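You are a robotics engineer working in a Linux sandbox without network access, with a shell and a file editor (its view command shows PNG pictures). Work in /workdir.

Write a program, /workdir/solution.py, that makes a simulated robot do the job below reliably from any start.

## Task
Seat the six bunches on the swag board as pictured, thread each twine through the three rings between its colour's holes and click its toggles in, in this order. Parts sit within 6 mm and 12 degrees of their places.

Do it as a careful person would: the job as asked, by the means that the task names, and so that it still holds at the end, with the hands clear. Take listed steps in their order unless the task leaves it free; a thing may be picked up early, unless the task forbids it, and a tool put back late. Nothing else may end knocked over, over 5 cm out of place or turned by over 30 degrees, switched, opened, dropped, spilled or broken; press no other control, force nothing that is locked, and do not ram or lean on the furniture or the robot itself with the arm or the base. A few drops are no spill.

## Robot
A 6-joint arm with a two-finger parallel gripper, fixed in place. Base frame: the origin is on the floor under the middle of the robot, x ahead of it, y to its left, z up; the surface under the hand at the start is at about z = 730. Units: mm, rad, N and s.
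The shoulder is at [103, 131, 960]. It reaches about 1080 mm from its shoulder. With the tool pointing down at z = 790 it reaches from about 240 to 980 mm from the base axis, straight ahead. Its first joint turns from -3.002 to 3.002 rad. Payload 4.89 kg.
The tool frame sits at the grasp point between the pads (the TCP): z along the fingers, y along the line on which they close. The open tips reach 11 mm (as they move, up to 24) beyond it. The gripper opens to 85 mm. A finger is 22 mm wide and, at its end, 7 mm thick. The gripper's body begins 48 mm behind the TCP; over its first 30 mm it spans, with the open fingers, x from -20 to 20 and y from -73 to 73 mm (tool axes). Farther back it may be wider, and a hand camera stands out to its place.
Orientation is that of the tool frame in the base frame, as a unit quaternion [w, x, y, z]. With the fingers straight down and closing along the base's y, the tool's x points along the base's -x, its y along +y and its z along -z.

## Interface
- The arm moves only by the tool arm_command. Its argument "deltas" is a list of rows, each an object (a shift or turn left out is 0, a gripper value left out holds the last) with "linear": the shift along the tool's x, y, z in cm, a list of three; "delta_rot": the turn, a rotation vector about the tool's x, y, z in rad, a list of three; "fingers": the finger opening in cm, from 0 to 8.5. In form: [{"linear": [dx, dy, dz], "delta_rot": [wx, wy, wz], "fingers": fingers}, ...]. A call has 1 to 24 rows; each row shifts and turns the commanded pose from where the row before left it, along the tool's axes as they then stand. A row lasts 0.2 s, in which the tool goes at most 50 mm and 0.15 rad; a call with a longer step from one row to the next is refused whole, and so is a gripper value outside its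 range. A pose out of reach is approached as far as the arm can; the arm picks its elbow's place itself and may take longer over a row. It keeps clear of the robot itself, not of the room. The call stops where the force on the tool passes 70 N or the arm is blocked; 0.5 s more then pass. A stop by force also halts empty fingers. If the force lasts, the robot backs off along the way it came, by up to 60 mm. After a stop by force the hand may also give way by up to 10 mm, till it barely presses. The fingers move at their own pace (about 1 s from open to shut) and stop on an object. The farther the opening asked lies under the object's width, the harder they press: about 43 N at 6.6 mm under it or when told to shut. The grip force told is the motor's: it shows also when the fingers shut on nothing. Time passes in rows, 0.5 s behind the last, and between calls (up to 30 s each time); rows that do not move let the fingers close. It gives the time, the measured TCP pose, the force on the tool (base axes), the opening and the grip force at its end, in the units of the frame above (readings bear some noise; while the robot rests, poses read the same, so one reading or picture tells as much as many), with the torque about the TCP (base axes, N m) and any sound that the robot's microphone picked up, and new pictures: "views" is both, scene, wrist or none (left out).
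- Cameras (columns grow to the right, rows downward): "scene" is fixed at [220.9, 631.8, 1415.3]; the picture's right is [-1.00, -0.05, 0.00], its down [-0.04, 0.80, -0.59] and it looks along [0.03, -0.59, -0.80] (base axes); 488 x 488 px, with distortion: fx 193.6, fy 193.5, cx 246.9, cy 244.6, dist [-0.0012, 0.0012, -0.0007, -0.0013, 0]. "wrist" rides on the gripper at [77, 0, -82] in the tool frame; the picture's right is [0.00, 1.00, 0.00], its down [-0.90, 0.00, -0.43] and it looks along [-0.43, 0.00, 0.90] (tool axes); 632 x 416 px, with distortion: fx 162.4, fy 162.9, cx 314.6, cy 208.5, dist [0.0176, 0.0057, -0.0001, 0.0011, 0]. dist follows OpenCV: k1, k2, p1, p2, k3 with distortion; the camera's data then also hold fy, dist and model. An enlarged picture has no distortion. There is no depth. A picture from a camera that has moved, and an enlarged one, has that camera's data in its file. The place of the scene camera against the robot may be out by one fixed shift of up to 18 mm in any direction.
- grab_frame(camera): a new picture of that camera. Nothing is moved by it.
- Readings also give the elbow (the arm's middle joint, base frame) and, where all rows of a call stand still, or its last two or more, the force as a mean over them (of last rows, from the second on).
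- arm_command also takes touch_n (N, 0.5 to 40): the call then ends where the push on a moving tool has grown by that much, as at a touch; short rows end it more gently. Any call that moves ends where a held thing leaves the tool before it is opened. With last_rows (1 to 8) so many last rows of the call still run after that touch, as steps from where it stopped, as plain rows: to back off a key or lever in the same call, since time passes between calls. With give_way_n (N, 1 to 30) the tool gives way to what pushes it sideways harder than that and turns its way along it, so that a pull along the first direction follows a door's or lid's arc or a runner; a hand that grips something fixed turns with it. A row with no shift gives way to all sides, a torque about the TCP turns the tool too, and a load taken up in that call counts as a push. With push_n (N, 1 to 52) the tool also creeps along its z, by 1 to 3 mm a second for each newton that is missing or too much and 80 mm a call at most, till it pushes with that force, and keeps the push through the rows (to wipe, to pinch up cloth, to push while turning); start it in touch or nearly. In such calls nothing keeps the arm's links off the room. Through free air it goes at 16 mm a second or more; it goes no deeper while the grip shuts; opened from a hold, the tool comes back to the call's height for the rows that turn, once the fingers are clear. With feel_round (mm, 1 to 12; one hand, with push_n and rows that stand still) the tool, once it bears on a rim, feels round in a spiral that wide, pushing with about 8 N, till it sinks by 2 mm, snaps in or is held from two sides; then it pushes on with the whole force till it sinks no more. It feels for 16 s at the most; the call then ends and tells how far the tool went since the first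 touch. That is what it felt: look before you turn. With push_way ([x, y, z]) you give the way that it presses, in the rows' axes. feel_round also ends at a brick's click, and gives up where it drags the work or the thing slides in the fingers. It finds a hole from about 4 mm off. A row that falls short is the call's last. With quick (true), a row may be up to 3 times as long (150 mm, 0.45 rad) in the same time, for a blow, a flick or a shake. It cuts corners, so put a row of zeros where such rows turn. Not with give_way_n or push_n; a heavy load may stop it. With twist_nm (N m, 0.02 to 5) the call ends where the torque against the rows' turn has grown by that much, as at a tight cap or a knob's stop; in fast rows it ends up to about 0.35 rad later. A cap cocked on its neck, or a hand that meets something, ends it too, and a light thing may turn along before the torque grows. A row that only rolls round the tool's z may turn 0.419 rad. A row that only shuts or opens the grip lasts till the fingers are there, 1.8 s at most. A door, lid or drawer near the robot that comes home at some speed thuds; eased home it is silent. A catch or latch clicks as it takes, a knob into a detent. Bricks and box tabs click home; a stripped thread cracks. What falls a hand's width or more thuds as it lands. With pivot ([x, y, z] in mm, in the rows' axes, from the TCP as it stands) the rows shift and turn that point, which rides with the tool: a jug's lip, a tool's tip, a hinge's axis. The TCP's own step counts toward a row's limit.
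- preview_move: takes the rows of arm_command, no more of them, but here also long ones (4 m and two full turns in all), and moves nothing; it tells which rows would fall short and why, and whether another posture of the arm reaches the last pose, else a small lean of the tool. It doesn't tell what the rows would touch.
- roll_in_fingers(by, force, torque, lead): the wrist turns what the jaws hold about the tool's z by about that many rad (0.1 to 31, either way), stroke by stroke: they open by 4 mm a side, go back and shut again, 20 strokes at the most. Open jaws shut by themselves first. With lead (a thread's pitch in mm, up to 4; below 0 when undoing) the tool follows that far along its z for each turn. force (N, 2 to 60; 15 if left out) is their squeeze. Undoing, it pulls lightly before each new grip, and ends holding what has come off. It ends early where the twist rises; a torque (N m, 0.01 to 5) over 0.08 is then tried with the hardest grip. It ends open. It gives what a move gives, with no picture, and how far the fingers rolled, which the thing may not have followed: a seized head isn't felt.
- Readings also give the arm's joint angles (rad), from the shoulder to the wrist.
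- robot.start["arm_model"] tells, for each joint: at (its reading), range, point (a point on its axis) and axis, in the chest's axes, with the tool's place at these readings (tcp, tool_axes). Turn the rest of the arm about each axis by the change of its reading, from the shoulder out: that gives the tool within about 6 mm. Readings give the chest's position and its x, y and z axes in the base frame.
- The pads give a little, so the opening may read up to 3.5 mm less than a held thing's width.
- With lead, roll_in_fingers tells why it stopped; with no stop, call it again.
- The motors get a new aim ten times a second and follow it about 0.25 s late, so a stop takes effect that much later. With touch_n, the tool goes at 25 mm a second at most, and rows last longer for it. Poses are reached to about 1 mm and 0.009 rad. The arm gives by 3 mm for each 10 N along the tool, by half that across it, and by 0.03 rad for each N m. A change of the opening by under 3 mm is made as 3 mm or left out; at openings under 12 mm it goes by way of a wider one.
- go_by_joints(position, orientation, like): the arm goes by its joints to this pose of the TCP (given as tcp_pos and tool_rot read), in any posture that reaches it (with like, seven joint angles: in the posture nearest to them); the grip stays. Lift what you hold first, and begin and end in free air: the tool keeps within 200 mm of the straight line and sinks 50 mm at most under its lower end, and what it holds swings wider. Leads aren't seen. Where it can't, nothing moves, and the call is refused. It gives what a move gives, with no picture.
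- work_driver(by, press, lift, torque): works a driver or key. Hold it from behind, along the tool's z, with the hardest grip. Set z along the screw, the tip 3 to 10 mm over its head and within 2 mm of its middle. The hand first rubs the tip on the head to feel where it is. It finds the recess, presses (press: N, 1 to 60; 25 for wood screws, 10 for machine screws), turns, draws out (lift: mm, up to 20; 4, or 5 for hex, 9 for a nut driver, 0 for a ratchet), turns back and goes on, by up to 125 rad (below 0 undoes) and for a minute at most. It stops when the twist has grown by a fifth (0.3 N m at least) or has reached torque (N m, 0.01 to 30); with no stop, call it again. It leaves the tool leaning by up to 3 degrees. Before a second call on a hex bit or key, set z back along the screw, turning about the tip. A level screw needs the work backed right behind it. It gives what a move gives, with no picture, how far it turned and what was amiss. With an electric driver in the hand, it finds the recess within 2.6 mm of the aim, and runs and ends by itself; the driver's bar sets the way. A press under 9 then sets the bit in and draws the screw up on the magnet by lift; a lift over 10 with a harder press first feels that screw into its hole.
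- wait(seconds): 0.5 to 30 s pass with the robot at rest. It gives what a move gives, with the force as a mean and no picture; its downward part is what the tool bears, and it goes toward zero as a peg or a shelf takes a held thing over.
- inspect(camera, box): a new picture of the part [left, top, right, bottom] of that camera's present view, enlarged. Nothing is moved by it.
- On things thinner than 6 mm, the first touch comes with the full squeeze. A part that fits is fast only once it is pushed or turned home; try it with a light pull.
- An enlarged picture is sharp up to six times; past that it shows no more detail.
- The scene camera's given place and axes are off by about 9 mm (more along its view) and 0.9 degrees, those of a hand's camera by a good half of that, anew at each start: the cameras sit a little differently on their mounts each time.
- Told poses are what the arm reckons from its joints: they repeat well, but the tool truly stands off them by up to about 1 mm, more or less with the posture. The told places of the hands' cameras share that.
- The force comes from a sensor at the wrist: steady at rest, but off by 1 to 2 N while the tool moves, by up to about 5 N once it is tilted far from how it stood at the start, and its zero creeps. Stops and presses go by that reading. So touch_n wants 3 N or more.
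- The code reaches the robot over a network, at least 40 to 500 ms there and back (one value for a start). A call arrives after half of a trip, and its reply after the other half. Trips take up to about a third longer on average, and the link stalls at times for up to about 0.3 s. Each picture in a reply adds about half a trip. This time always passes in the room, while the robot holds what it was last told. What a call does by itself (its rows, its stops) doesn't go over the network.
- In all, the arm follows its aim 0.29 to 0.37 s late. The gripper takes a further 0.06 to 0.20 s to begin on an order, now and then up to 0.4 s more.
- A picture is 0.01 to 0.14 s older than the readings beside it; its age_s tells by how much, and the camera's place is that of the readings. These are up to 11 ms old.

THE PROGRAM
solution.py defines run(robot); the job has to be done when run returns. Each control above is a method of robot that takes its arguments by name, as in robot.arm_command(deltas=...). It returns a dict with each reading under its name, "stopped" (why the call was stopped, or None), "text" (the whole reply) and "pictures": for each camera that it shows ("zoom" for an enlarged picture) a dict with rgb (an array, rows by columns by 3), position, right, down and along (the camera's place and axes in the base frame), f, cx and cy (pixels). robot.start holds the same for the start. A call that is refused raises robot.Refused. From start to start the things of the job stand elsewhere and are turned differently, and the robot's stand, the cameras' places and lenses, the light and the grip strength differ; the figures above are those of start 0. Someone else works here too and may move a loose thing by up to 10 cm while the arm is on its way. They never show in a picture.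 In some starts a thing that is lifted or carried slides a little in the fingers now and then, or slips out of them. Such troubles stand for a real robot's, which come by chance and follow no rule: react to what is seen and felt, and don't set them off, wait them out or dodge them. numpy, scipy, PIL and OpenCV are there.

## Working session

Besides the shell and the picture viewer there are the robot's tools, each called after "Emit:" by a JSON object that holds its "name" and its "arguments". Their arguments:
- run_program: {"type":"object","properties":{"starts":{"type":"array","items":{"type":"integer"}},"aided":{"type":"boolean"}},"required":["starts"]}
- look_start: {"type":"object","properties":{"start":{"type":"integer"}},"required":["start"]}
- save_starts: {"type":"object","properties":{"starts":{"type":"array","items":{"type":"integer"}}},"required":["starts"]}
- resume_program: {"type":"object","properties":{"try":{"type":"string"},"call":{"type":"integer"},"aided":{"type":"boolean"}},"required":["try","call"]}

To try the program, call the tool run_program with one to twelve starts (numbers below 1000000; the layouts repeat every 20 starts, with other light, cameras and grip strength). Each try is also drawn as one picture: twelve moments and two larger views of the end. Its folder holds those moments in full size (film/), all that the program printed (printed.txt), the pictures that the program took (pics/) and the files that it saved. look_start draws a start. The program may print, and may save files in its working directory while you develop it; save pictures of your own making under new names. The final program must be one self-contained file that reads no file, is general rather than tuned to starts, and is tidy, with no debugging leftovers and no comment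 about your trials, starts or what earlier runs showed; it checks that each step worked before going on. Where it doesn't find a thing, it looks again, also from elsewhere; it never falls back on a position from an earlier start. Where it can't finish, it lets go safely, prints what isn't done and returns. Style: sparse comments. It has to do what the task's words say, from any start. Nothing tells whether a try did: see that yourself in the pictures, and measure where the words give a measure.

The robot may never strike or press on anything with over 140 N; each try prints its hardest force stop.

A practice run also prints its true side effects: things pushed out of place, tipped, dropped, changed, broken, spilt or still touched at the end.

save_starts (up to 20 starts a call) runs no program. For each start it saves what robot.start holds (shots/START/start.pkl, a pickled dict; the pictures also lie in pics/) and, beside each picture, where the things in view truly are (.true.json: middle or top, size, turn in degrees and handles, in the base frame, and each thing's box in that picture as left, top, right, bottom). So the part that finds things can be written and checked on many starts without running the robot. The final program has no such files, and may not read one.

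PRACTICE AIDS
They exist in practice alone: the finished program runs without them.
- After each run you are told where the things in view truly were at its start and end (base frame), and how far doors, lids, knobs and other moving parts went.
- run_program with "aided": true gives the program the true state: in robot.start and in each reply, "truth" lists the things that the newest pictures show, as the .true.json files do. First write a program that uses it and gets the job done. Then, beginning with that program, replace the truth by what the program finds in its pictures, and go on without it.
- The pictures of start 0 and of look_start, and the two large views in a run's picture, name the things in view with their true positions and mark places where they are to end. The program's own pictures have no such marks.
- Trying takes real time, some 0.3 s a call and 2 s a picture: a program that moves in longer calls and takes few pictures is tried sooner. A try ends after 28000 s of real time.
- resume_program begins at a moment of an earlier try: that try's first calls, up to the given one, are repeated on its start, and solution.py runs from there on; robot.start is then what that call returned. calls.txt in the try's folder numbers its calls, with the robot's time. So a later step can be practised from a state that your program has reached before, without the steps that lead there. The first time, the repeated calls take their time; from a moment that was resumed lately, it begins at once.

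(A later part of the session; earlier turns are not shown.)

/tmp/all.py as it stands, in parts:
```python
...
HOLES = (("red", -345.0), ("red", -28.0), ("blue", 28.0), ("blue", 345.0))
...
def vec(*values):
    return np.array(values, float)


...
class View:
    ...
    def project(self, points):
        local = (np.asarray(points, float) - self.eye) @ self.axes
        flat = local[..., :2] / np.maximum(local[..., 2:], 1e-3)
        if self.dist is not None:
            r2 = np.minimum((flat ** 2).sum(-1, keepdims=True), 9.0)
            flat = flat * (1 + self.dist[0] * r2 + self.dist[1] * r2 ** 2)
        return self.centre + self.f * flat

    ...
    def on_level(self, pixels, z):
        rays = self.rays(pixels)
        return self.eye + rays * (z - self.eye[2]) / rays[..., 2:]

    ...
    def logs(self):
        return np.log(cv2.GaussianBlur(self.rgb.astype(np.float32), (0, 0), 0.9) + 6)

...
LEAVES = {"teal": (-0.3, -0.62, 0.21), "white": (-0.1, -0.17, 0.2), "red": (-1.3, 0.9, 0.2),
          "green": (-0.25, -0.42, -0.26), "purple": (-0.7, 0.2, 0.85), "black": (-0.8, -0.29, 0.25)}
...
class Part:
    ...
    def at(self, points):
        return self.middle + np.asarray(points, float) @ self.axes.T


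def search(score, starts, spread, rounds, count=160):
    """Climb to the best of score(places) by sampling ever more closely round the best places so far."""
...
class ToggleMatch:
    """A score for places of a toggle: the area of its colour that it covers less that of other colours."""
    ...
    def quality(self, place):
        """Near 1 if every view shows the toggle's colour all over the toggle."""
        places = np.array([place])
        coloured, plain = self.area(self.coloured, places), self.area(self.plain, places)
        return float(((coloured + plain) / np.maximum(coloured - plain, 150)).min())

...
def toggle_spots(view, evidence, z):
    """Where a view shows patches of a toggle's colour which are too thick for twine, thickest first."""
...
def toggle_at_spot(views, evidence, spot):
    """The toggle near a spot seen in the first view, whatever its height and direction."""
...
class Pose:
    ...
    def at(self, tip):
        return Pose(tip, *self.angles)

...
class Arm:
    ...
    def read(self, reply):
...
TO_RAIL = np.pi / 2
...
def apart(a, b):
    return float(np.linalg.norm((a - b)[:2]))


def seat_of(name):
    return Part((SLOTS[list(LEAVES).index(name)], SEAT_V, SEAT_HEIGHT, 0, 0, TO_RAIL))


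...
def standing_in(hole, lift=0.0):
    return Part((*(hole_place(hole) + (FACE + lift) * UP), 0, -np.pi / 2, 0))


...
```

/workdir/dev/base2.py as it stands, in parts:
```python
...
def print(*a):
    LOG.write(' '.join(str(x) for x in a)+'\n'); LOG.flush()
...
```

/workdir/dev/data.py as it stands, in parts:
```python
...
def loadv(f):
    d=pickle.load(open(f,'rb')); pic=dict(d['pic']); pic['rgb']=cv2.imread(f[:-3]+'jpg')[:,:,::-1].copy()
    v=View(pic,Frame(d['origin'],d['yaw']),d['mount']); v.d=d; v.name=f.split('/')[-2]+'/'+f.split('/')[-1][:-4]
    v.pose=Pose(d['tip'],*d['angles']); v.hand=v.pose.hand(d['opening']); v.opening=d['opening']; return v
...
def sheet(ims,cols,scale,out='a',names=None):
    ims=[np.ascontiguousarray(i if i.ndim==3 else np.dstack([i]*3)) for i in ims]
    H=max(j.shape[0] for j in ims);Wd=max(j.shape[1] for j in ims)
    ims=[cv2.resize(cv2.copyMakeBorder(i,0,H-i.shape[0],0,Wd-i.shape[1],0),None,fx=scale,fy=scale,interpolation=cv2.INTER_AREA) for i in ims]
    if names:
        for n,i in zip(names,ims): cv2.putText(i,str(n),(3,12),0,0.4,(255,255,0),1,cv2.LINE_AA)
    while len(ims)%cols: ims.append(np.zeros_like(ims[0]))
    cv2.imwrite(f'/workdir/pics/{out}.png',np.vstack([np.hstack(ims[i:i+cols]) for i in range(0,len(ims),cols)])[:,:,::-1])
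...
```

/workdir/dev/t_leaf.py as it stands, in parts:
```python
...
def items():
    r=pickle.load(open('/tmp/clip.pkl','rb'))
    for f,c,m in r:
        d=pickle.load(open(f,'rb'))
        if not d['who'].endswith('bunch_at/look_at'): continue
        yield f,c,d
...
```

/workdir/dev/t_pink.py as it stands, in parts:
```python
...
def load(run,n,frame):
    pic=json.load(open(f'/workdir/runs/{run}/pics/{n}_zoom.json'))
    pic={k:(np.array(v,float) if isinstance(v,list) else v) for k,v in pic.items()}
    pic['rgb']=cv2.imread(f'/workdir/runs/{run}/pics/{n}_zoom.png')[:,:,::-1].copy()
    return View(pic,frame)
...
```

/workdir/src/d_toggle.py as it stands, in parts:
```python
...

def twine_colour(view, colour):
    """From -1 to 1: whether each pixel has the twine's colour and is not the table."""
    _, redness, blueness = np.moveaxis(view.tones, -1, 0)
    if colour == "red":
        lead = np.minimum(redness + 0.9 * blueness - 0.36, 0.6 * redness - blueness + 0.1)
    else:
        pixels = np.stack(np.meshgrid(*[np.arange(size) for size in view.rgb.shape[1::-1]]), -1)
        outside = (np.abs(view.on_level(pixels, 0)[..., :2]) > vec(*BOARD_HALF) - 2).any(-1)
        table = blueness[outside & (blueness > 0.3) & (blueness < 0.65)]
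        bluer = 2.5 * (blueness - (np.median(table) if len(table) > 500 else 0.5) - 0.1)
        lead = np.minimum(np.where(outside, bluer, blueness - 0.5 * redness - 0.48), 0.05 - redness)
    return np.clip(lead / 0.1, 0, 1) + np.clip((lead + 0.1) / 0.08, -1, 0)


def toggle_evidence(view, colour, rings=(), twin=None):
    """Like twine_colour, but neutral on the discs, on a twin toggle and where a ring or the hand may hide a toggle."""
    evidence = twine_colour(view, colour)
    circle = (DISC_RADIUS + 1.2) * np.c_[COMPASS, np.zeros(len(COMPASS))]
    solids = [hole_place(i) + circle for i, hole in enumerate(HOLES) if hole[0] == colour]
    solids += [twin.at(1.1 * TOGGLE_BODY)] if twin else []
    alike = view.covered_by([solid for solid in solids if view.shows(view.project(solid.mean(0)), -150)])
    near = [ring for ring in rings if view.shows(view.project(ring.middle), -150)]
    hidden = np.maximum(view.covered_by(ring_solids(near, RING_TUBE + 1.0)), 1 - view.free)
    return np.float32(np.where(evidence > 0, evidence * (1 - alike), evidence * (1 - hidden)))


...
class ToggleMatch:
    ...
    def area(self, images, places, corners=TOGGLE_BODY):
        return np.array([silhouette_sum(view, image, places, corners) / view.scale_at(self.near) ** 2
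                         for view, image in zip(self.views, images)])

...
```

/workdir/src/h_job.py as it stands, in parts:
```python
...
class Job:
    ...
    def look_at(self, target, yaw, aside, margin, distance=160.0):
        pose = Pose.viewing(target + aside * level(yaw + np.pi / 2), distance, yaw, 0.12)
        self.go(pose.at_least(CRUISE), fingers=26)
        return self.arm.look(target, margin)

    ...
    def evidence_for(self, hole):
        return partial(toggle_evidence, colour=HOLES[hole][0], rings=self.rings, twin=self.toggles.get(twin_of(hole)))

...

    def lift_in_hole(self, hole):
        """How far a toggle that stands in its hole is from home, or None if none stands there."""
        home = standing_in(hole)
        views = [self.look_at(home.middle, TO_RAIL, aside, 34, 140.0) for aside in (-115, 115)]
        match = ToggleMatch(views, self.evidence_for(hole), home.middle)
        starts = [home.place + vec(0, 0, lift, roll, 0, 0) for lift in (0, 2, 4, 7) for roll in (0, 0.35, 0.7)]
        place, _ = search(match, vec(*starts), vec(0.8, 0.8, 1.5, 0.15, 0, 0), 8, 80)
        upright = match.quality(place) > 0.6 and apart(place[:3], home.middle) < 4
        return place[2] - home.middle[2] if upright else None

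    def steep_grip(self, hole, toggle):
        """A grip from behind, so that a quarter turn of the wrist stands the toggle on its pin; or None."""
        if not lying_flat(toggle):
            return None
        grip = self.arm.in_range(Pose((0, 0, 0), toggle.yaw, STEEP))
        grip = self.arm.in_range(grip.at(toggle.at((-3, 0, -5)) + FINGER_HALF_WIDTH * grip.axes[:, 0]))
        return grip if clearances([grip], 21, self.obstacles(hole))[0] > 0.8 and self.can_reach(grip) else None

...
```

View /workdir/pics/b.png

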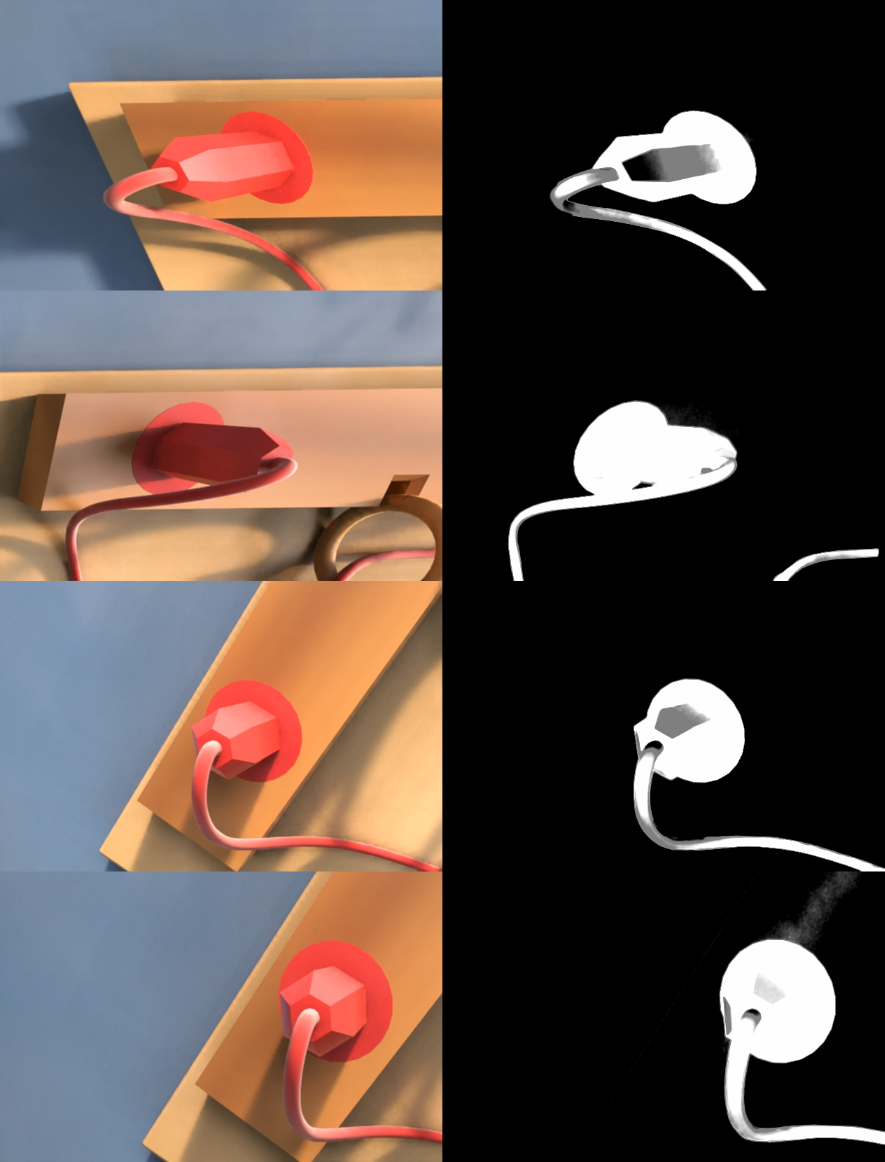

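```bash
cd /workdir && nproc && cat > dev/t_idx.py <<'EOF'
import glob,pickle,collections
idx=[]
for f in sorted(glob.glob('/workdir/runs/0[3-7]*/v*.pkl')):
    d=pickle.load(open(f,'rb')); idx.append((f,d['who']))
pickle.dump(idx,open('/workdir/dev/idx.pkl','wb'))
print(collections.Counter('/'.join(w.split('/')[-3:]) for f,w in idx).most_common(20))
print(len({f.split('/')[-2].split('_')[1] for f,w in idx}))
EOF
python3 dev/t_idx.py; cat dev/hook2.py | head -70; cat dev/full.py; cat dev/res.py | head -60
```

```text
2
[('g/measure_toggle/look_at', 7378), ('g/measure_bunch/look_at', 6188), ('g/twine_runs_through/look_at', 3153), ('_take2/g/take', 3100), ('g/lift_in_hole/look_at', 1428), ('find_bunch/bunch_at/look_at', 656), ('work/locate_board/measure_board', 558), ('work/locate_board', 186), ('seat_all/g/survey', 186), ('work/g/survey', 186), ('', 186), ('plug/measure_board_again/measure_board', 168), ('_go/locate_board/measure_board', 120), ('g/press_home/look_at', 60), ('_go/locate_board', 40), ('g/survey', 24), ('toggle_candidates/g/survey', 16), ('seat/measure_board_again/measure_board', 12), ('find_toggle/toggle_candidates/look_at', 7), ('find_bunch/g/survey', 2)]
106

def _fmt(r):
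    if isinstance(r,Part): return show(r)
    if isinstance(r,Hold): return f'Hold({r.offset},{np.degrees(r.lean):.0f})'
    if isinstance(r,Pose): return f'Pose({r.tip},{np.degrees(r.angles)})'
    if isinstance(r,(float,np.floating)): return f'{r:.2f}'
    if isinstance(r,(list,tuple)): return '['+', '.join(map(_fmt,r[:4]))+']'
    if callable(r) or isinstance(r,View): return '_'
    return str(r)
def _truth_near(r):
    if not isinstance(r,Part) or not _Dev.truth: return ''
    t=min([t for t in things() if 'twine' not in t[0] and 'board' not in t[0]],key=lambda t:min(np.linalg.norm(t[1]-r.at((4.5,0,0))),np.linalg.norm(t[1]-r.at((-51.8,0,0)))+(999 if 'toggle' in t[0] else 0)),default=None)
    if t is None: return ''
    return f" | {t[0]} err {(r.at((4.5,0,0)) if 'toggle' in t[0] else r.at((-51.8,0,0)))-t[1]} {t[2]} {t[3]}"
def _trace(cls,names):
    for n in names:
        def mk(n,f):
            def g(s,*a,**k):
                if n in _ENTER: log(f'>> #{_Dev.calls} {n}',*[_fmt(x) for x in a])
                r=f(s,*a,**k)
                if n not in _ENTER or r is not None: log(f'<< #{_Dev.calls} {n} =',_fmt(r)+_truth_near(r))
                return r
            return g
        setattr(cls,n,mk(n,getattr(cls,n)))
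_ENTER={'seat','place_bunch','survey','find_bunch','fetch','feed','draw','lay','plug','insert','press_home','thread','tow','roll_over','line_up','nudge'}
_trace(Job,[n for n in sorted(_ENTER|{'measure_bunch','measure_toggle','take','lift_in_hole','best_grip','twine_runs_through'}) if hasattr(Job,n)])
_take=Job.take
def _take2(s,part,grip,opening,widths,still):
    def st(v):
        r=still(v)
        if not r: log('NOT THERE')
        return r
    return _take(s,part,grip,opening,widths,st)
Job.take=_take2
_can=Arm.can
def _can2(s,*g):
    r=_can(s,*g)
    if not r: log('CANNOT',_fmt(g[-1]))
    return r
Arm.can=_can2
def _save(job,name):
    pickle.dump(dict(origin=job.arm.frame.origin,yaw=job.arm.frame.yaw,mount=job.arm.mount,bunches={k:v.place for k,v in job.bunches.items()},toggles={k:v.place for k,v in job.toggles.items()}),open(name,'wb'))
_run=run
def run(robot):
    t0=time.process_time(); jobs=[]
    init=Job.__init__
    def i2(s,r): jobs.append(s); init(s,r)
    Job.__init__=i2
    try:
        _run(_Proxy(robot)); log('DONE' if not jobs[0].left_to_do() else 'FAILED '+str(jobs[0].left_to_do()))
    except Exception:
        log('CRASH',traceback.format_exc()); print('CRASH')
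    job=jobs[0]; a=job.arm
    log('FRAME',a.frame.origin.round(2).tolist(),np.degrees(a.frame.yaw),a.mount.round(4).tolist(),'cpu',time.process_time()-t0)
    for s in (-1,1):
        job.go(Pose((200*s,20,150),TO_RAIL)); a.look(vec((410*s,-100,0),(0,170,0)),20)
    log('END',things())
def resumed(robot, origin, yaw, mount):
    job=Job(_Proxy(robot)); a=job.arm
    a.use_frame(Frame(origin,np.radians(yaw))); a.mount=vec(*mount)
    job.bunches={n:seat_of(n) for n in LEAVES}; job.seated=set(LEAVES)
    return job
S3=([494.87,-25.53,741.3],90.0185,[2.9661,0.0979,-3.1292,0.0052,0.0059,0.0101])
def guarded(f):
    def run(robot):
        try: f(robot); log('DONE')
        except Failed as e: log('FAILED',e); print('FAILED',e)
        except Exception: log('CRASH',traceback.format_exc()); print('CRASH')
    return run
def frame_of(run):
    import ast
    l=[x for x in open(f'/workdir/runs/{run}/log.txt') if x.startswith('FRAME')][0]
    o=ast.literal_eval(l[l.index('['):l.index(']')+1]); r=l[l.index(']')+1:]
    return o,float(r.split()[0]),ast.literal_eval(r[r.index('['):r.index(']')+1])
```

```bash
cd /workdir && cat > dev/t_gain.py <<'EOF'
exec(open('/workdir/dev/data.py').read())
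import collections, multiprocessing as mp
idx=pickle.load(open('/workdir/dev/idx.pkl','rb'))
old_tc=twine_colour
exec(open('/workdir/dev/cand.py').read())
def gained(f,g):
    v=loadv(f)
    if g!=1:
        v.rgb=np.uint8(np.clip(v.rgb*g,0,255))
    return v
def job(a):
    global twine_colour
    f1,f2,g=a; out=[]
    views=[gained(f,g) for f in (f1,f2)]
    c=views[0].on_level(vec(316,208),30); hole=int(np.argmin([abs(c[0]-h[1]) for h in HOLES]))
    home=standing_in(hole)
    for tc in (old_tc,new_tc):
        twine_colour=tc
        match=ToggleMatch(views,partial(toggle_evidence,colour=HOLES[hole][0]),home.middle)
        starts = [home.place + vec(0, 0, lift, roll, 0, 0) for lift in (0, 2, 4, 7) for roll in (0, 0.35, 0.7)]
        place,_=search(match, vec(*starts), vec(0.8, 0.8, 1.5, 0.15, 0, 0), 8, 80)
        out+= [match.quality(place),place[2]-home.middle[2]]
    return (f1,g,hole,*out)
if __name__=='__main__':
    by=collections.defaultdict(list)
    for f,w in idx:
        if 'lift_in_hole' in w: by[f.split('/')[-2]].append(f)
    seen=set(); jobs=[]
    for r,fs in sorted(by.items(),reverse=True):
        s=r.split('_')[1]
        if s in seen or len(fs)<8 or 'DONE' not in open(f'/workdir/runs/{r}/log.txt').read(): continue
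        seen.add(s); fs=fs[-8:]
        jobs+=[(fs[i],fs[i+1],g) for i in range(0,8,2) for g in (1,1.35,1.7)]
    print(len(seen),len(jobs))
    with mp.Pool(2) as p: res=p.map(job,jobs,8)
    pickle.dump(res,open('/workdir/dev/gain.pkl','wb'))
    np.set_printoptions(precision=2)
    for col in ('red','blue'):
        for g in (1,1.35,1.7):
            R=[r for r in res if r[1]==g and HOLES[r[2]][0]==col]; A=np.array([r[3:] for r in R])
            print(col,g,len(R))
            for k,n in ((0,'old'),(2,'new')):
                print('  ',n,'q',np.percentile(A[:,k],[0,1,5,50]),'bad',(A[:,k]<=0.6).sum(),'lift',np.percentile(A[:,k+1],[0,5,50,95,100]),'high',(A[:,k+1]>2.2).sum())
EOF
cat > dev/cand.py <<'EOF'
def new_tc(view, colour):
    _, redness, blueness = np.moveaxis(view.tones, -1, 0)
    if colour == "red":
        glaring = view.logs[..., 0] > np.log(250)
        lead = np.minimum(redness + 0.9 * blueness - 0.36, 0.6 * redness - blueness + 0.1 + glaring)
    else:
        return old_tc(view, colour)
    return np.clip(lead / 0.1, 0, 1) + np.clip((lead + 0.1) / 0.08, -1, 0)
EOF
time OMP_NUM_THREADS=1 OPENBLAS_NUM_THREADS=1 python3 dev/t_gain.py
```

```text
78 936
red 1 156
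   old q [0.83 0.86 0.91 0.97] bad 0 lift [-0.69 -0.55 -0.16  0.36  1.64] high 0
   new q [0.83 0.86 0.91 0.97] bad 0 lift [-0.69 -0.55 -0.15  0.36  1.64] high 0
red 1.35 156
   old q [0.51 0.56 0.85 0.97] bad 3 lift [-0.84 -0.61 -0.19  0.33  1.68] high 0
   new q [0.83 0.85 0.91 0.97] bad 0 lift [-0.89 -0.58 -0.18  0.41  1.68] high 0
red 1.7 156
   old q [-0.06 -0.01  0.61  0.94] bad 8 lift [-1.98 -1.21 -0.34  0.25  1.46] high 0
   new q [0.13 0.49 0.82 0.96] bad 3 lift [-1.15 -0.82 -0.28  0.29  1.37] high 0
blue 1 156
   old q [0.76 0.82 0.88 0.96] bad 0 lift [-1.05 -0.74 -0.38  0.22  0.9 ] high 0
   new q [0.76 0.82 0.88 0.96] bad 0 lift [-1.05 -0.74 -0.38  0.22  0.9 ] high 0
blue 1.35 156
   old q [0.77 0.83 0.89 0.96] bad 0 lift [-1.1  -0.75 -0.37  0.15  0.79] high 0
   new q [0.77 0.83 0.89 0.96] bad 0 lift [-1.1  -0.75 -0.37  0.15  0.79] high 0
blue 1.7 156
   old q [0.79 0.84 0.88 0.97] bad 0 lift [-0.96 -0.72 -0.27  0.82  3.39] high 3
   new q [0.79 0.84 0.88 0.97] bad 0 lift [-0.96 -0.72 -0.27  0.82  3.39] high 3
real	2m4.190s
user	3m38.047s
sys	0m25.904s
```

```bash
cd /workdir && cat > dev/t_gain2.py <<'EOF'
exec(open('/workdir/dev/t_gain.py').read().split("if __name__")[0])
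res=pickle.load(open('/workdir/dev/gain.pkl','rb'))
bad=sorted([r for r in res if r[5]<0.7],key=lambda r:r[5])[:4]+[r for r in res if r[6]>2.2][:2]
ims=[]
for r in bad:
    print(r)
    n=int(r[0][-7:-4])
    for f in (r[0],r[0][:-7]+f'{n+1:03d}.pkl'):
        v=gained(f,r[1]); e=new_tc(v,HOLES[r[2]][0])
        ims+=[v.rgb,np.uint8(127+127*e)]
sheet(ims,4,0.45)
EOF
python3 dev/t_gain2.py
```

```text
('/workdir/runs/034_start24/v207.pkl', 1.7, 1, -0.05616928764549534, np.float64(-0.7999901003614553), 0.13120280629383582, np.float64(-0.7889752964441854))
('/workdir/runs/041_start45/v176.pkl', 1.7, 1, -0.05644129880152104, np.float64(-1.2459827235464935), 0.41981313536129516, np.float64(-1.10024094767806))
('/workdir/runs/066_start221/v288.pkl', 1.7, 1, 0.29570608529042186, np.float64(-0.4408890818182485), 0.543163529512548, np.float64(-0.18354182681984454))
('/workdir/runs/036_start33/v211.pkl', 1.7, 1, 0.5602745585932883, np.float64(-1.1974544594236036), 0.6841627688499369, np.float64(-0.6688649268345159))
('/workdir/runs/053_start124/v180.pkl', 1.7, 2, 0.9450833596649235, np.float64(2.2483986197530967), 0.9450833596649235, np.float64(2.2483986197530967))
('/workdir/runs/041_start51/v201.pkl', 1.7, 3, 0.8641024331940917, np.float64(3.3884140406042818), 0.8641024331940917, np.float64(3.3884140406042818))
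```

View /workdir/pics/a.png

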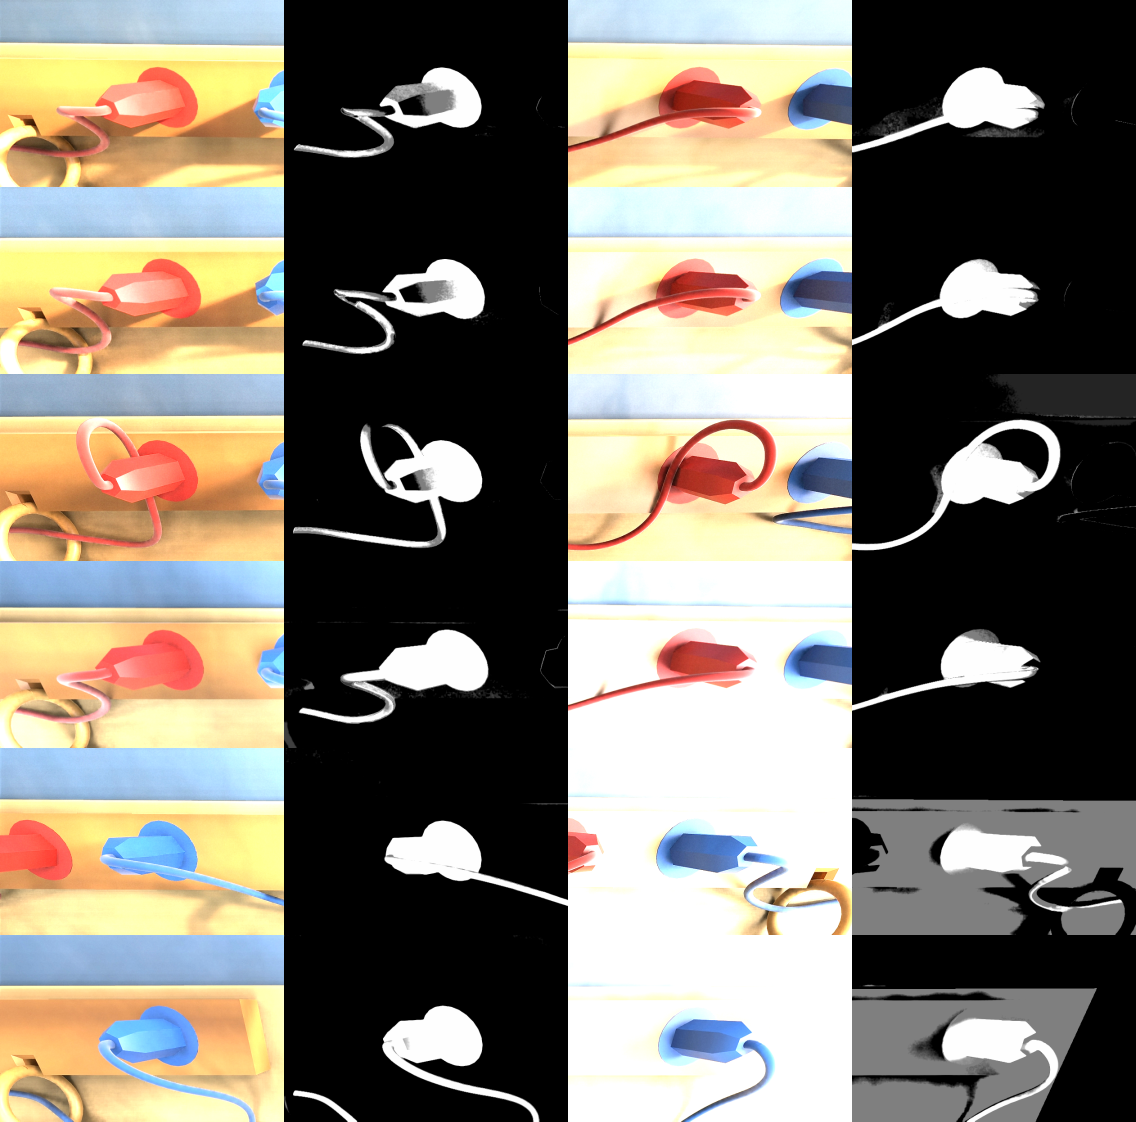

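```bash
cd /workdir && cat > dev/cand.py <<'EOF'
def new_tc(view, colour):
    _, redness, blueness = np.moveaxis(view.tones, -1, 0)
    if colour == "red":
        lead = redness + 0.9 * blueness - 0.36
        lead = np.where(view.logs[..., 0] > np.log(250), np.maximum(lead, np.minimum(blueness - 0.2, 0)),
                        np.minimum(lead, 0.6 * redness - blueness + 0.1))
    else:
        return old_tc(view, colour)
    return np.clip(lead / 0.1, 0, 1) + np.clip((lead + 0.1) / 0.08, -1, 0)
EOF
cat > dev/t_gain3.py <<'EOF'
exec(open('/workdir/dev/t_gain.py').read().split("def job")[0])
RINGS=[seat_of(n) for n in LEAVES]
def job(a):
    global twine_colour
    f1,f2,g,t,twin=a; out=[]
    views=[gained(f,g) for f in (f1,f2)]
    for tc in (old_tc,new_tc):
        twine_colour=tc
        ev=partial(toggle_evidence,colour='red',rings=RINGS)
        spots=toggle_spots(views[0],ev,t[2])
        spot=min(spots,key=lambda s:apart(s,t),default=None)
        if spot is None or apart(spot,t)>20: out+=[-2,99]; continue
        p=toggle_at_spot(views,ev,spot)
        out+=[p.score,np.linalg.norm(p.at((4.5,0,0))-t)]
    return (f1,g,*out)
if __name__=='__main__':
    by=collections.defaultdict(list)
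    for (f,w),(f2,w2) in zip(idx,idx[1:]):
        if 'measure_toggle' in w and 'measure_toggle' in w2 and f[:-8]==f2[:-8]: by[f.split('/')[-2]].append((f,f2))
    cands=[]
    seen=set()
    for r,fs in sorted(by.items(),reverse=True):
        s=r.split('_')[1]
        if s in seen: continue
        got=[]
        for f,f2 in fs[:22]:
            if got and got[-1][1]==f: continue
            v=loadv(f); reds=[t[1] for t in v.d['truth'] if t[0]=='red toggle']
            reds=[t for t in reds if np.linalg.norm(v.project(t)-vec(316,208))<90]
            if len(reds)==1: got.append((f,f2,reds[0],float((v.rgb[...,0]>244).mean()),float(np.median(v.rgb[...,0]))))
        if got: seen.add(s); cands+=got
    cands.sort(key=lambda c:-c[4]); print(len(cands),[round(c[3],2) for c in cands[:120:10]])
    jobs=[(c[0],c[1],g,c[2],None) for c in cands[:100] for g in (1,1.35)]
    with mp.Pool(2) as p: res=p.map(job,jobs,4)
    pickle.dump(res,open('/workdir/dev/gain3.pkl','wb'))
    np.set_printoptions(precision=2)
    for g in (1,1.35):
        A=np.array([r[2:] for r in res if r[1]==g])
        for k,n in ((0,'old'),(2,'new')):
            ok=A[:,k]>0.72
            print(g,n,'q',np.percentile(A[:,k],[0,1,5,50]),'bad',(~ok).sum(),'err',np.percentile(A[ok,k+1],[50,90,97,100]))
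EOF
export OMP_NUM_THREADS=1 OPENBLAS_NUM_THREADS=1; time python3 dev/t_gain.py | head -10; time python3 dev/t_gain3.py
```

```text
78 936
red 1 156
   old q [0.83 0.86 0.91 0.97] bad 0 lift [-0.69 -0.55 -0.16  0.36  1.64] high 0
   new q [0.83 0.86 0.91 0.98] bad 0 lift [-0.69 -0.55 -0.15  0.38  1.64] high 0
red 1.35 156
   old q [0.51 0.56 0.85 0.97] bad 3 lift [-0.84 -0.61 -0.19  0.33  1.68] high 0
   new q [0.85 0.87 0.92 0.98] bad 0 lift [-0.62 -0.5  -0.12  1.06  2.26] high 1
red 1.7 156
   old q [-0.06 -0.01  0.61  0.94] bad 8 lift [-1.98 -1.21 -0.34  0.25  1.46] high 0
   new q [0.68 0.79 0.91 0.98] bad 0 lift [-0.59 -0.48  0.26  1.91  7.6 ] high 7
893 [0.35, 0.01, 0.0, 0.03, 0.01, 0.0, 0.0, 0.02, 0.0, 0.0, 0.0, 0.0]
1 old q [0.9  0.9  0.95 0.98] bad 0 err [1.45 2.15 2.49 2.67]
1 new q [0.9  0.9  0.95 0.98] bad 0 err [1.45 2.17 2.51 2.67]
1.35 old q [0.49 0.49 0.63 0.98] bad 8 err [1.48 2.07 2.47 4.44]
1.35 new q [0.9  0.92 0.96 0.99] bad 0 err [1.46 2.15 2.55 2.74]
real	2m4.870s
user	3m39.924s
sys	0m25.102s

real	2m55.287s
user	5m19.879s
sys	0m9.416s
```

```bash
cd /workdir && sed -i 's/np.minimum(blueness - 0.2, 0))/np.minimum(blueness - 0.2, -0.05))/' dev/cand.py && export OMP_NUM_THREADS=1 OPENBLAS_NUM_THREADS=1; python3 dev/t_gain.py | head -10; python3 dev/t_gain3.py
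```

```text
78 936
red 1 156
   old q [0.83 0.86 0.91 0.97] bad 0 lift [-0.69 -0.55 -0.16  0.36  1.64] high 0
   new q [0.83 0.86 0.91 0.98] bad 0 lift [-0.69 -0.55 -0.15  0.38  1.64] high 0
red 1.35 156
   old q [0.51 0.56 0.85 0.97] bad 3 lift [-0.84 -0.61 -0.19  0.33  1.68] high 0
   new q [0.85 0.87 0.92 0.98] bad 0 lift [-0.62 -0.5  -0.12  1.06  2.26] high 1
red 1.7 156
   old q [-0.06 -0.01  0.61  0.94] bad 8 lift [-1.98 -1.21 -0.34  0.25  1.46] high 0
   new q [0.68 0.79 0.91 0.98] bad 0 lift [-0.59 -0.48  0.26  1.91  7.6 ] high 7
893 [0.35, 0.01, 0.0, 0.03, 0.01, 0.0, 0.0, 0.02, 0.0, 0.0, 0.0, 0.0]
1 old q [0.9  0.9  0.95 0.98] bad 0 err [1.45 2.15 2.49 2.67]
1 new q [0.9  0.9  0.95 0.98] bad 0 err [1.45 2.17 2.51 2.67]
1.35 old q [0.49 0.49 0.63 0.98] bad 8 err [1.48 2.07 2.47 4.44]
1.35 new q [0.9  0.92 0.96 0.99] bad 0 err [1.46 2.15 2.55 2.74]
```

```bash
cd /workdir && cat dev/cand.py; cat > dev/t_gain2.py <<'EOF'
exec(open('/workdir/dev/t_gain.py').read().split("if __name__")[0])
res=pickle.load(open('/workdir/dev/gain.pkl','rb'))
bad=sorted([r for r in res if r[2]<2 and r[1]==1.35],key=lambda r:-r[6])[:3]+sorted([r for r in res if r[2]<2 and r[1]==1.7],key=lambda r:-r[6])[:2]
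ims=[]
for r in bad:
    print(r)
    n=int(r[0][-7:-4])
    for f in (r[0],r[0][:-7]+f'{n+1:03d}.pkl'):
        v=gained(f,r[1]); e=new_tc(v,HOLES[r[2]][0])
        ims+=[v.rgb,np.uint8(127+127*e)]
sheet(ims,4,0.45)
EOF
python3 dev/t_gain2.py
```

```text
def new_tc(view, colour):
    _, redness, blueness = np.moveaxis(view.tones, -1, 0)
    if colour == "red":
        lead = redness + 0.9 * blueness - 0.36
        lead = np.where(view.logs[..., 0] > np.log(250), np.maximum(lead, np.minimum(blueness - 0.2, -0.05)),
                        np.minimum(lead, 0.6 * redness - blueness + 0.1))
    else:
        return old_tc(view, colour)
    return np.clip(lead / 0.1, 0, 1) + np.clip((lead + 0.1) / 0.08, -1, 0)
('/workdir/runs/036_start33/v211.pkl', 1.35, 1, 0.6943614932031972, np.float64(-0.6955198494222792), 0.9926293150031542, np.float64(2.2554622472436847))
('/workdir/runs/066_start239/v247.pkl', 1.35, 0, 0.9765681932736576, np.float64(-0.19781300045301364), 0.9775985891940329, np.float64(2.1772750573519275))
('/workdir/runs/058_start213/v276.pkl', 1.35, 1, 0.8287566723741131, np.float64(1.6842222760009093), 0.846034867399603, np.float64(1.5553912456164767))
('/workdir/runs/058_start219/v281.pkl', 1.7, 0, 0.9025538305457311, np.float64(-0.4621726657619689), 0.7407716977770326, np.float64(7.604983921580214))
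('/workdir/runs/041_start46/v319.pkl', 1.7, 0, 0.9135220899503849, np.float64(-0.335567846031978), 0.982427421001128, np.float64(2.580271582986313))
```

View /workdir/pics/a.png

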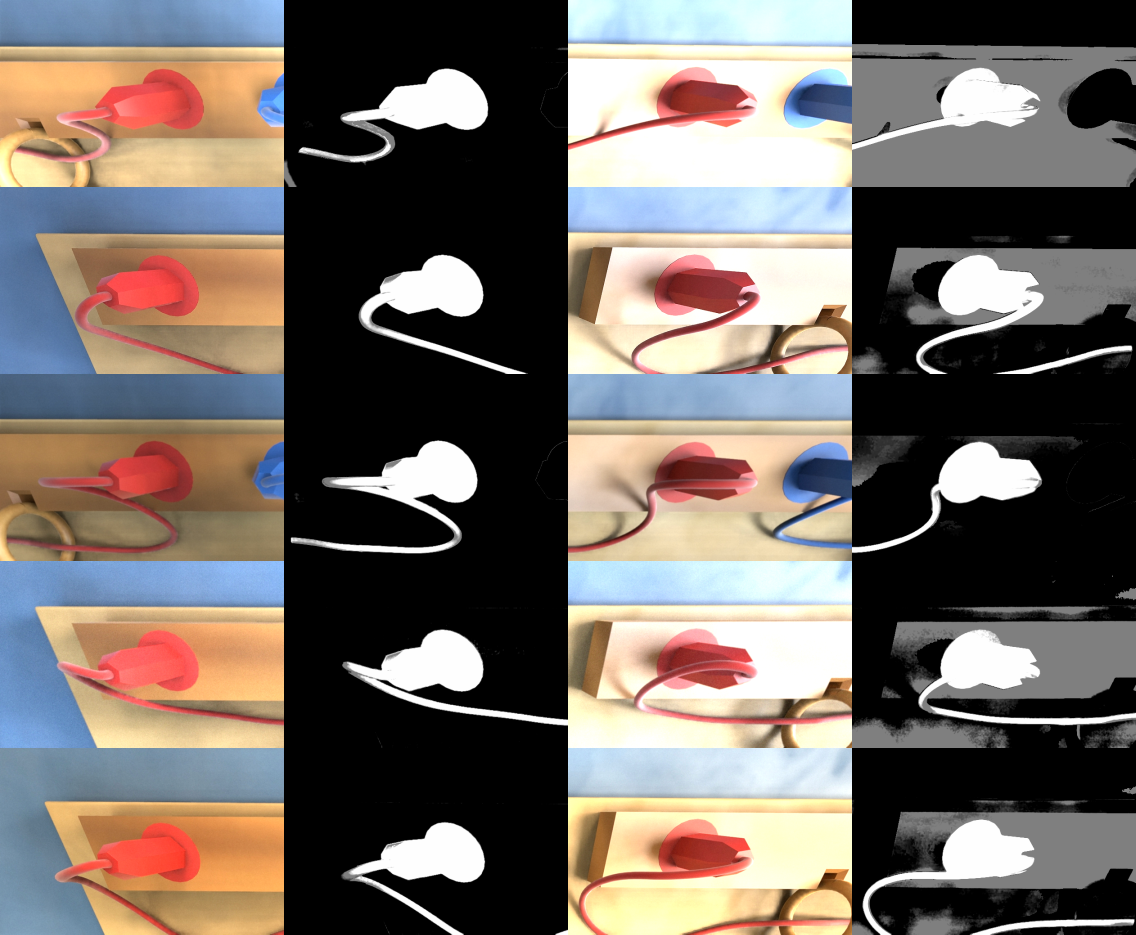

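```bash
cd /workdir && cp -r src src_bak_073 && python3 - <<'EOF'
import re
p='src/d_toggle.py'; s=open(p).read()
old='''        lead = np.minimum(redness + 0.9 * blueness - 0.36, 0.6 * redness - blueness + 0.1)
'''
new='''        # Full sun saturates the picture's red, and red things turn pink.
        glaring = view.logs[..., 0] > np.log(250)
        lead = np.minimum(redness + 0.9 * blueness - 0.36, 0.6 * redness - blueness + 0.1 + glaring)
'''
assert old in s; open(p,'w').write(s.replace(old,new))
p='src/h_job.py'; s=open(p).read()
a=s.index('    def lift_in_hole'); b=s.index('    def steep_grip')
new='''    def lift_in_hole(self, hole):
        """How far a toggle that stands in its hole is from home, or None if none stands there."""
        home = standing_in(hole)
        starts = [home.place + vec(0, 0, lift, roll, 0, 0) for lift in (0, 2, 4, 7) for roll in (0, 0.35, 0.7)]
        for turned, aside in ((0, 115), (0.45, 90), (-0.45, 90)):
            views = [self.look_at(home.middle, TO_RAIL + turned, sign * aside, 34, 140.0) for sign in (-1, 1)]
            match = ToggleMatch(views, self.evidence_for(hole), home.middle)
            place, _ = search(match, vec(*starts), vec(0.8, 0.8, 1.5, 0.15, 0, 0), 8, 80)
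            if match.quality(place) > 0.6 and apart(place[:3], home.middle) < 4:
                return place[2] - home.middle[2]
            # Glare may spoil one of the views, but not both.
            if match.area(match.sums, place[None]).max() < 100:
                break
        return None

'''
open(p,'w').write(s[:a]+new+s[b:])
EOF
cat > dev/cand.py <<'EOF'
new_tc=twine_colour
_s=open('/workdir/src_bak_073/d_toggle.py').read()
exec(_s[_s.index('def twine_colour'):_s.index('def toggle_evidence')].replace('def twine_colour','def old_tc'))
EOF
cat > dev/t_area.py <<'EOF'
exec(open('/workdir/dev/t_gain.py').read().split("def job")[0])
def job(a):
    f1,f2=a
    views=[loadv(f) for f in (f1,f2)]
    c=views[0].on_level(vec(316,208),30); hole=int(np.argmin([abs(c[0]-h[1]) for h in HOLES]))
    home=standing_in(hole)
    match=ToggleMatch(views,partial(toggle_evidence,colour=HOLES[hole][0]),home.middle)
    starts = [home.place + vec(0, 0, lift, roll, 0, 0) for lift in (0, 2, 4, 7) for roll in (0, 0.35, 0.7)]
    place,_=search(match, vec(*starts), vec(0.8, 0.8, 1.5, 0.15, 0, 0), 8, 80)
    return f1,match.quality(place),apart(place[:3],home.middle),*match.area(match.sums,place[None])[:,0]
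if __name__=='__main__':
    fs=[f for f,w in idx if 'lift_in_hole' in w]
    with mp.Pool(2) as p: res=p.map(job,list(zip(fs[::2],fs[1::2])),8)
    A=np.array([r[1:] for r in res]); good=(A[:,0]>0.6)&(A[:,1]<4)
    print('good',good.sum(),'max area pct',np.percentile(A[good,2:].max(1),[0,1,50,100]),'min area',np.percentile(A[good,2:].min(1),[0,1,50,100]))
    for r,g in zip(res,good):
        if not g: print(r[0][14:],np.round(r[1:],2).tolist())
EOF
export OMP_NUM_THREADS=1 OPENBLAS_NUM_THREADS=1; python3 dev/t_area.py; python3 dev/t_gain3.py
```

```text
good 704 max area pct [193.1 202.3 233.5 424.9] min area [164.4 178.2 215.2 345.9]
034_start26/v160.pkl [-1.0, 0.63, -186.72, -184.18]
036_start39/v150.pkl [-0.6, 2.63, 233.74, -144.03]
041_start46/v256.pkl [-1.0, 0.61, -187.01, -184.73]
049_start53/v164.pkl [-1.0, 4.02, -223.94, -39.54]
049_start58/v178.pkl [-1.0, 5.3, 234.34, -224.5]
049_start61/v176.pkl [-1.0, 1.01, -164.41, -179.3]
066_start227/v232.pkl [-0.96, 4.07, 140.35, -148.76]
067_start247/v156.pkl [-1.0, 3.66, 79.71, -211.19]
067_start256/v156.pkl [-0.08, 2.44, 60.43, -11.49]
067_start256/v163.pkl [-0.24, 2.37, 71.48, -36.3]
893 [0.35, 0.01, 0.0, 0.03, 0.01, 0.0, 0.0, 0.02, 0.0, 0.0, 0.0, 0.0]
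1 old q [0.9  0.9  0.95 0.98] bad 0 err [1.45 2.15 2.49 2.67]
1 new q [0.9  0.9  0.95 0.98] bad 0 err [1.45 2.17 2.51 2.67]
1.35 old q [0.49 0.49 0.63 0.98] bad 8 err [1.48 2.07 2.47 4.44]
1.35 new q [0.52 0.55 0.66 0.98] bad 6 err [1.45 2.06 2.46 2.75]
```

```bash
cd /workdir && cat > dev/t_gain4.py <<'EOF'
exec(open('/workdir/dev/t_gain.py').read().split("def job")[0])
res=pickle.load(open('/workdir/dev/gain3.pkl','rb'))
bad=sorted([r for r in res if r[4]<0.75],key=lambda r:r[4])[:5]
ims=[]
for r in bad:
    print(r)
    n=int(r[0][-7:-4])
    for f in (r[0],r[0][:-7]+f'{n+1:03d}.pkl'):
        v=gained(f,r[1]); e=new_tc(v,'red')
        ims+=[v.rgb,np.uint8(127+127*e)]
sheet(ims,4,0.45)
EOF
python3 dev/t_gain4.py
```

```text
('/workdir/runs/066_start224/v051.pkl', 1.35, 0.4918433293303896, np.float64(1.703237951304837), 0.5186978838845357, np.float64(1.7193584405716675))
('/workdir/runs/066_start221/v055.pkl', 1.35, 0.5169604260270376, np.float64(2.3318898277281854), 0.5511825451485802, np.float64(2.3760638601241864))
('/workdir/runs/066_start221/v051.pkl', 1.35, 0.525726013753733, np.float64(2.4253782533436037), 0.5670387917827248, np.float64(2.421612783545958))
('/workdir/runs/036_start39/v055.pkl', 1.35, 0.4889674724627997, np.float64(0.9644564336708626), 0.595829988785646, np.float64(0.9917943994155252))
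('/workdir/runs/066_start225/v061.pkl', 1.35, 0.6317758576112147, np.float64(1.3972301421727962), 0.6514144919252552, np.float64(1.4362599175735022))
```

View /workdir/pics/a.png

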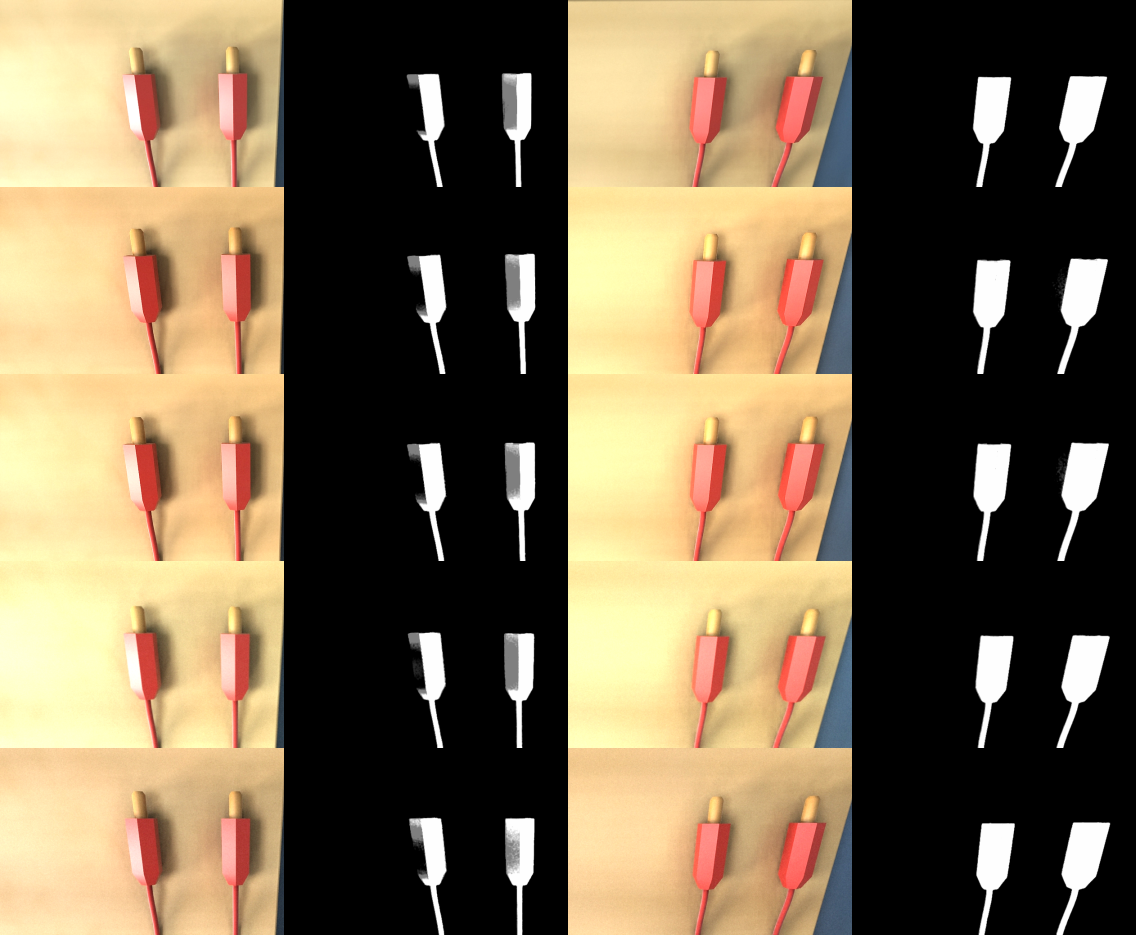

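```bash
cd /workdir && cat > dev/cand.py <<'EOF'
def new_tc(view, colour):
    _, redness, blueness = np.moveaxis(view.tones, -1, 0)
    if colour == "red":
        lead = redness + 0.9 * blueness - 0.36
        lead = np.where(view.logs[..., 0] > np.log(250), np.maximum(lead, np.minimum(blueness - 0.3, -0.13)),
                        np.minimum(lead, 0.6 * redness - blueness + 0.1))
    else:
        return old_tc(view, colour)
    return np.clip(lead / 0.1, 0, 1) + np.clip((lead + 0.1) / 0.08, -1, 0)
EOF
export OMP_NUM_THREADS=1 OPENBLAS_NUM_THREADS=1; python3 dev/t_gain.py | head -10; python3 dev/t_gain3.py
```

```text
78 936
red 1 156
   old q [0.83 0.86 0.91 0.97] bad 0 lift [-0.69 -0.55 -0.15  0.36  1.64] high 0
   new q [0.83 0.86 0.91 0.97] bad 0 lift [-0.69 -0.55 -0.15  0.36  1.64] high 0
red 1.35 156
   old q [0.83 0.85 0.91 0.97] bad 0 lift [-0.89 -0.58 -0.18  0.41  1.68] high 0
   new q [0.83 0.86 0.91 0.98] bad 0 lift [-0.85 -0.58 -0.2   0.54  1.67] high 0
red 1.7 156
   old q [0.13 0.49 0.82 0.96] bad 3 lift [-1.15 -0.82 -0.28  0.29  1.37] high 0
   new q [0.46 0.72 0.86 0.96] bad 1 lift [-1.01 -0.67 -0.22  0.37  1.47] high 0
893 [0.35, 0.01, 0.0, 0.03, 0.01, 0.0, 0.0, 0.02, 0.0, 0.0, 0.0, 0.0]
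1 old q [0.9  0.9  0.95 0.98] bad 0 err [1.45 2.17 2.51 2.67]
1 new q [0.9  0.9  0.95 0.98] bad 0 err [1.45 2.17 2.51 2.67]
1.35 old q [0.52 0.55 0.66 0.98] bad 6 err [1.45 2.06 2.46 2.75]
1.35 new q [0.74 0.75 0.81 0.98] bad 0 err [1.45 2.18 2.53 2.72]
```

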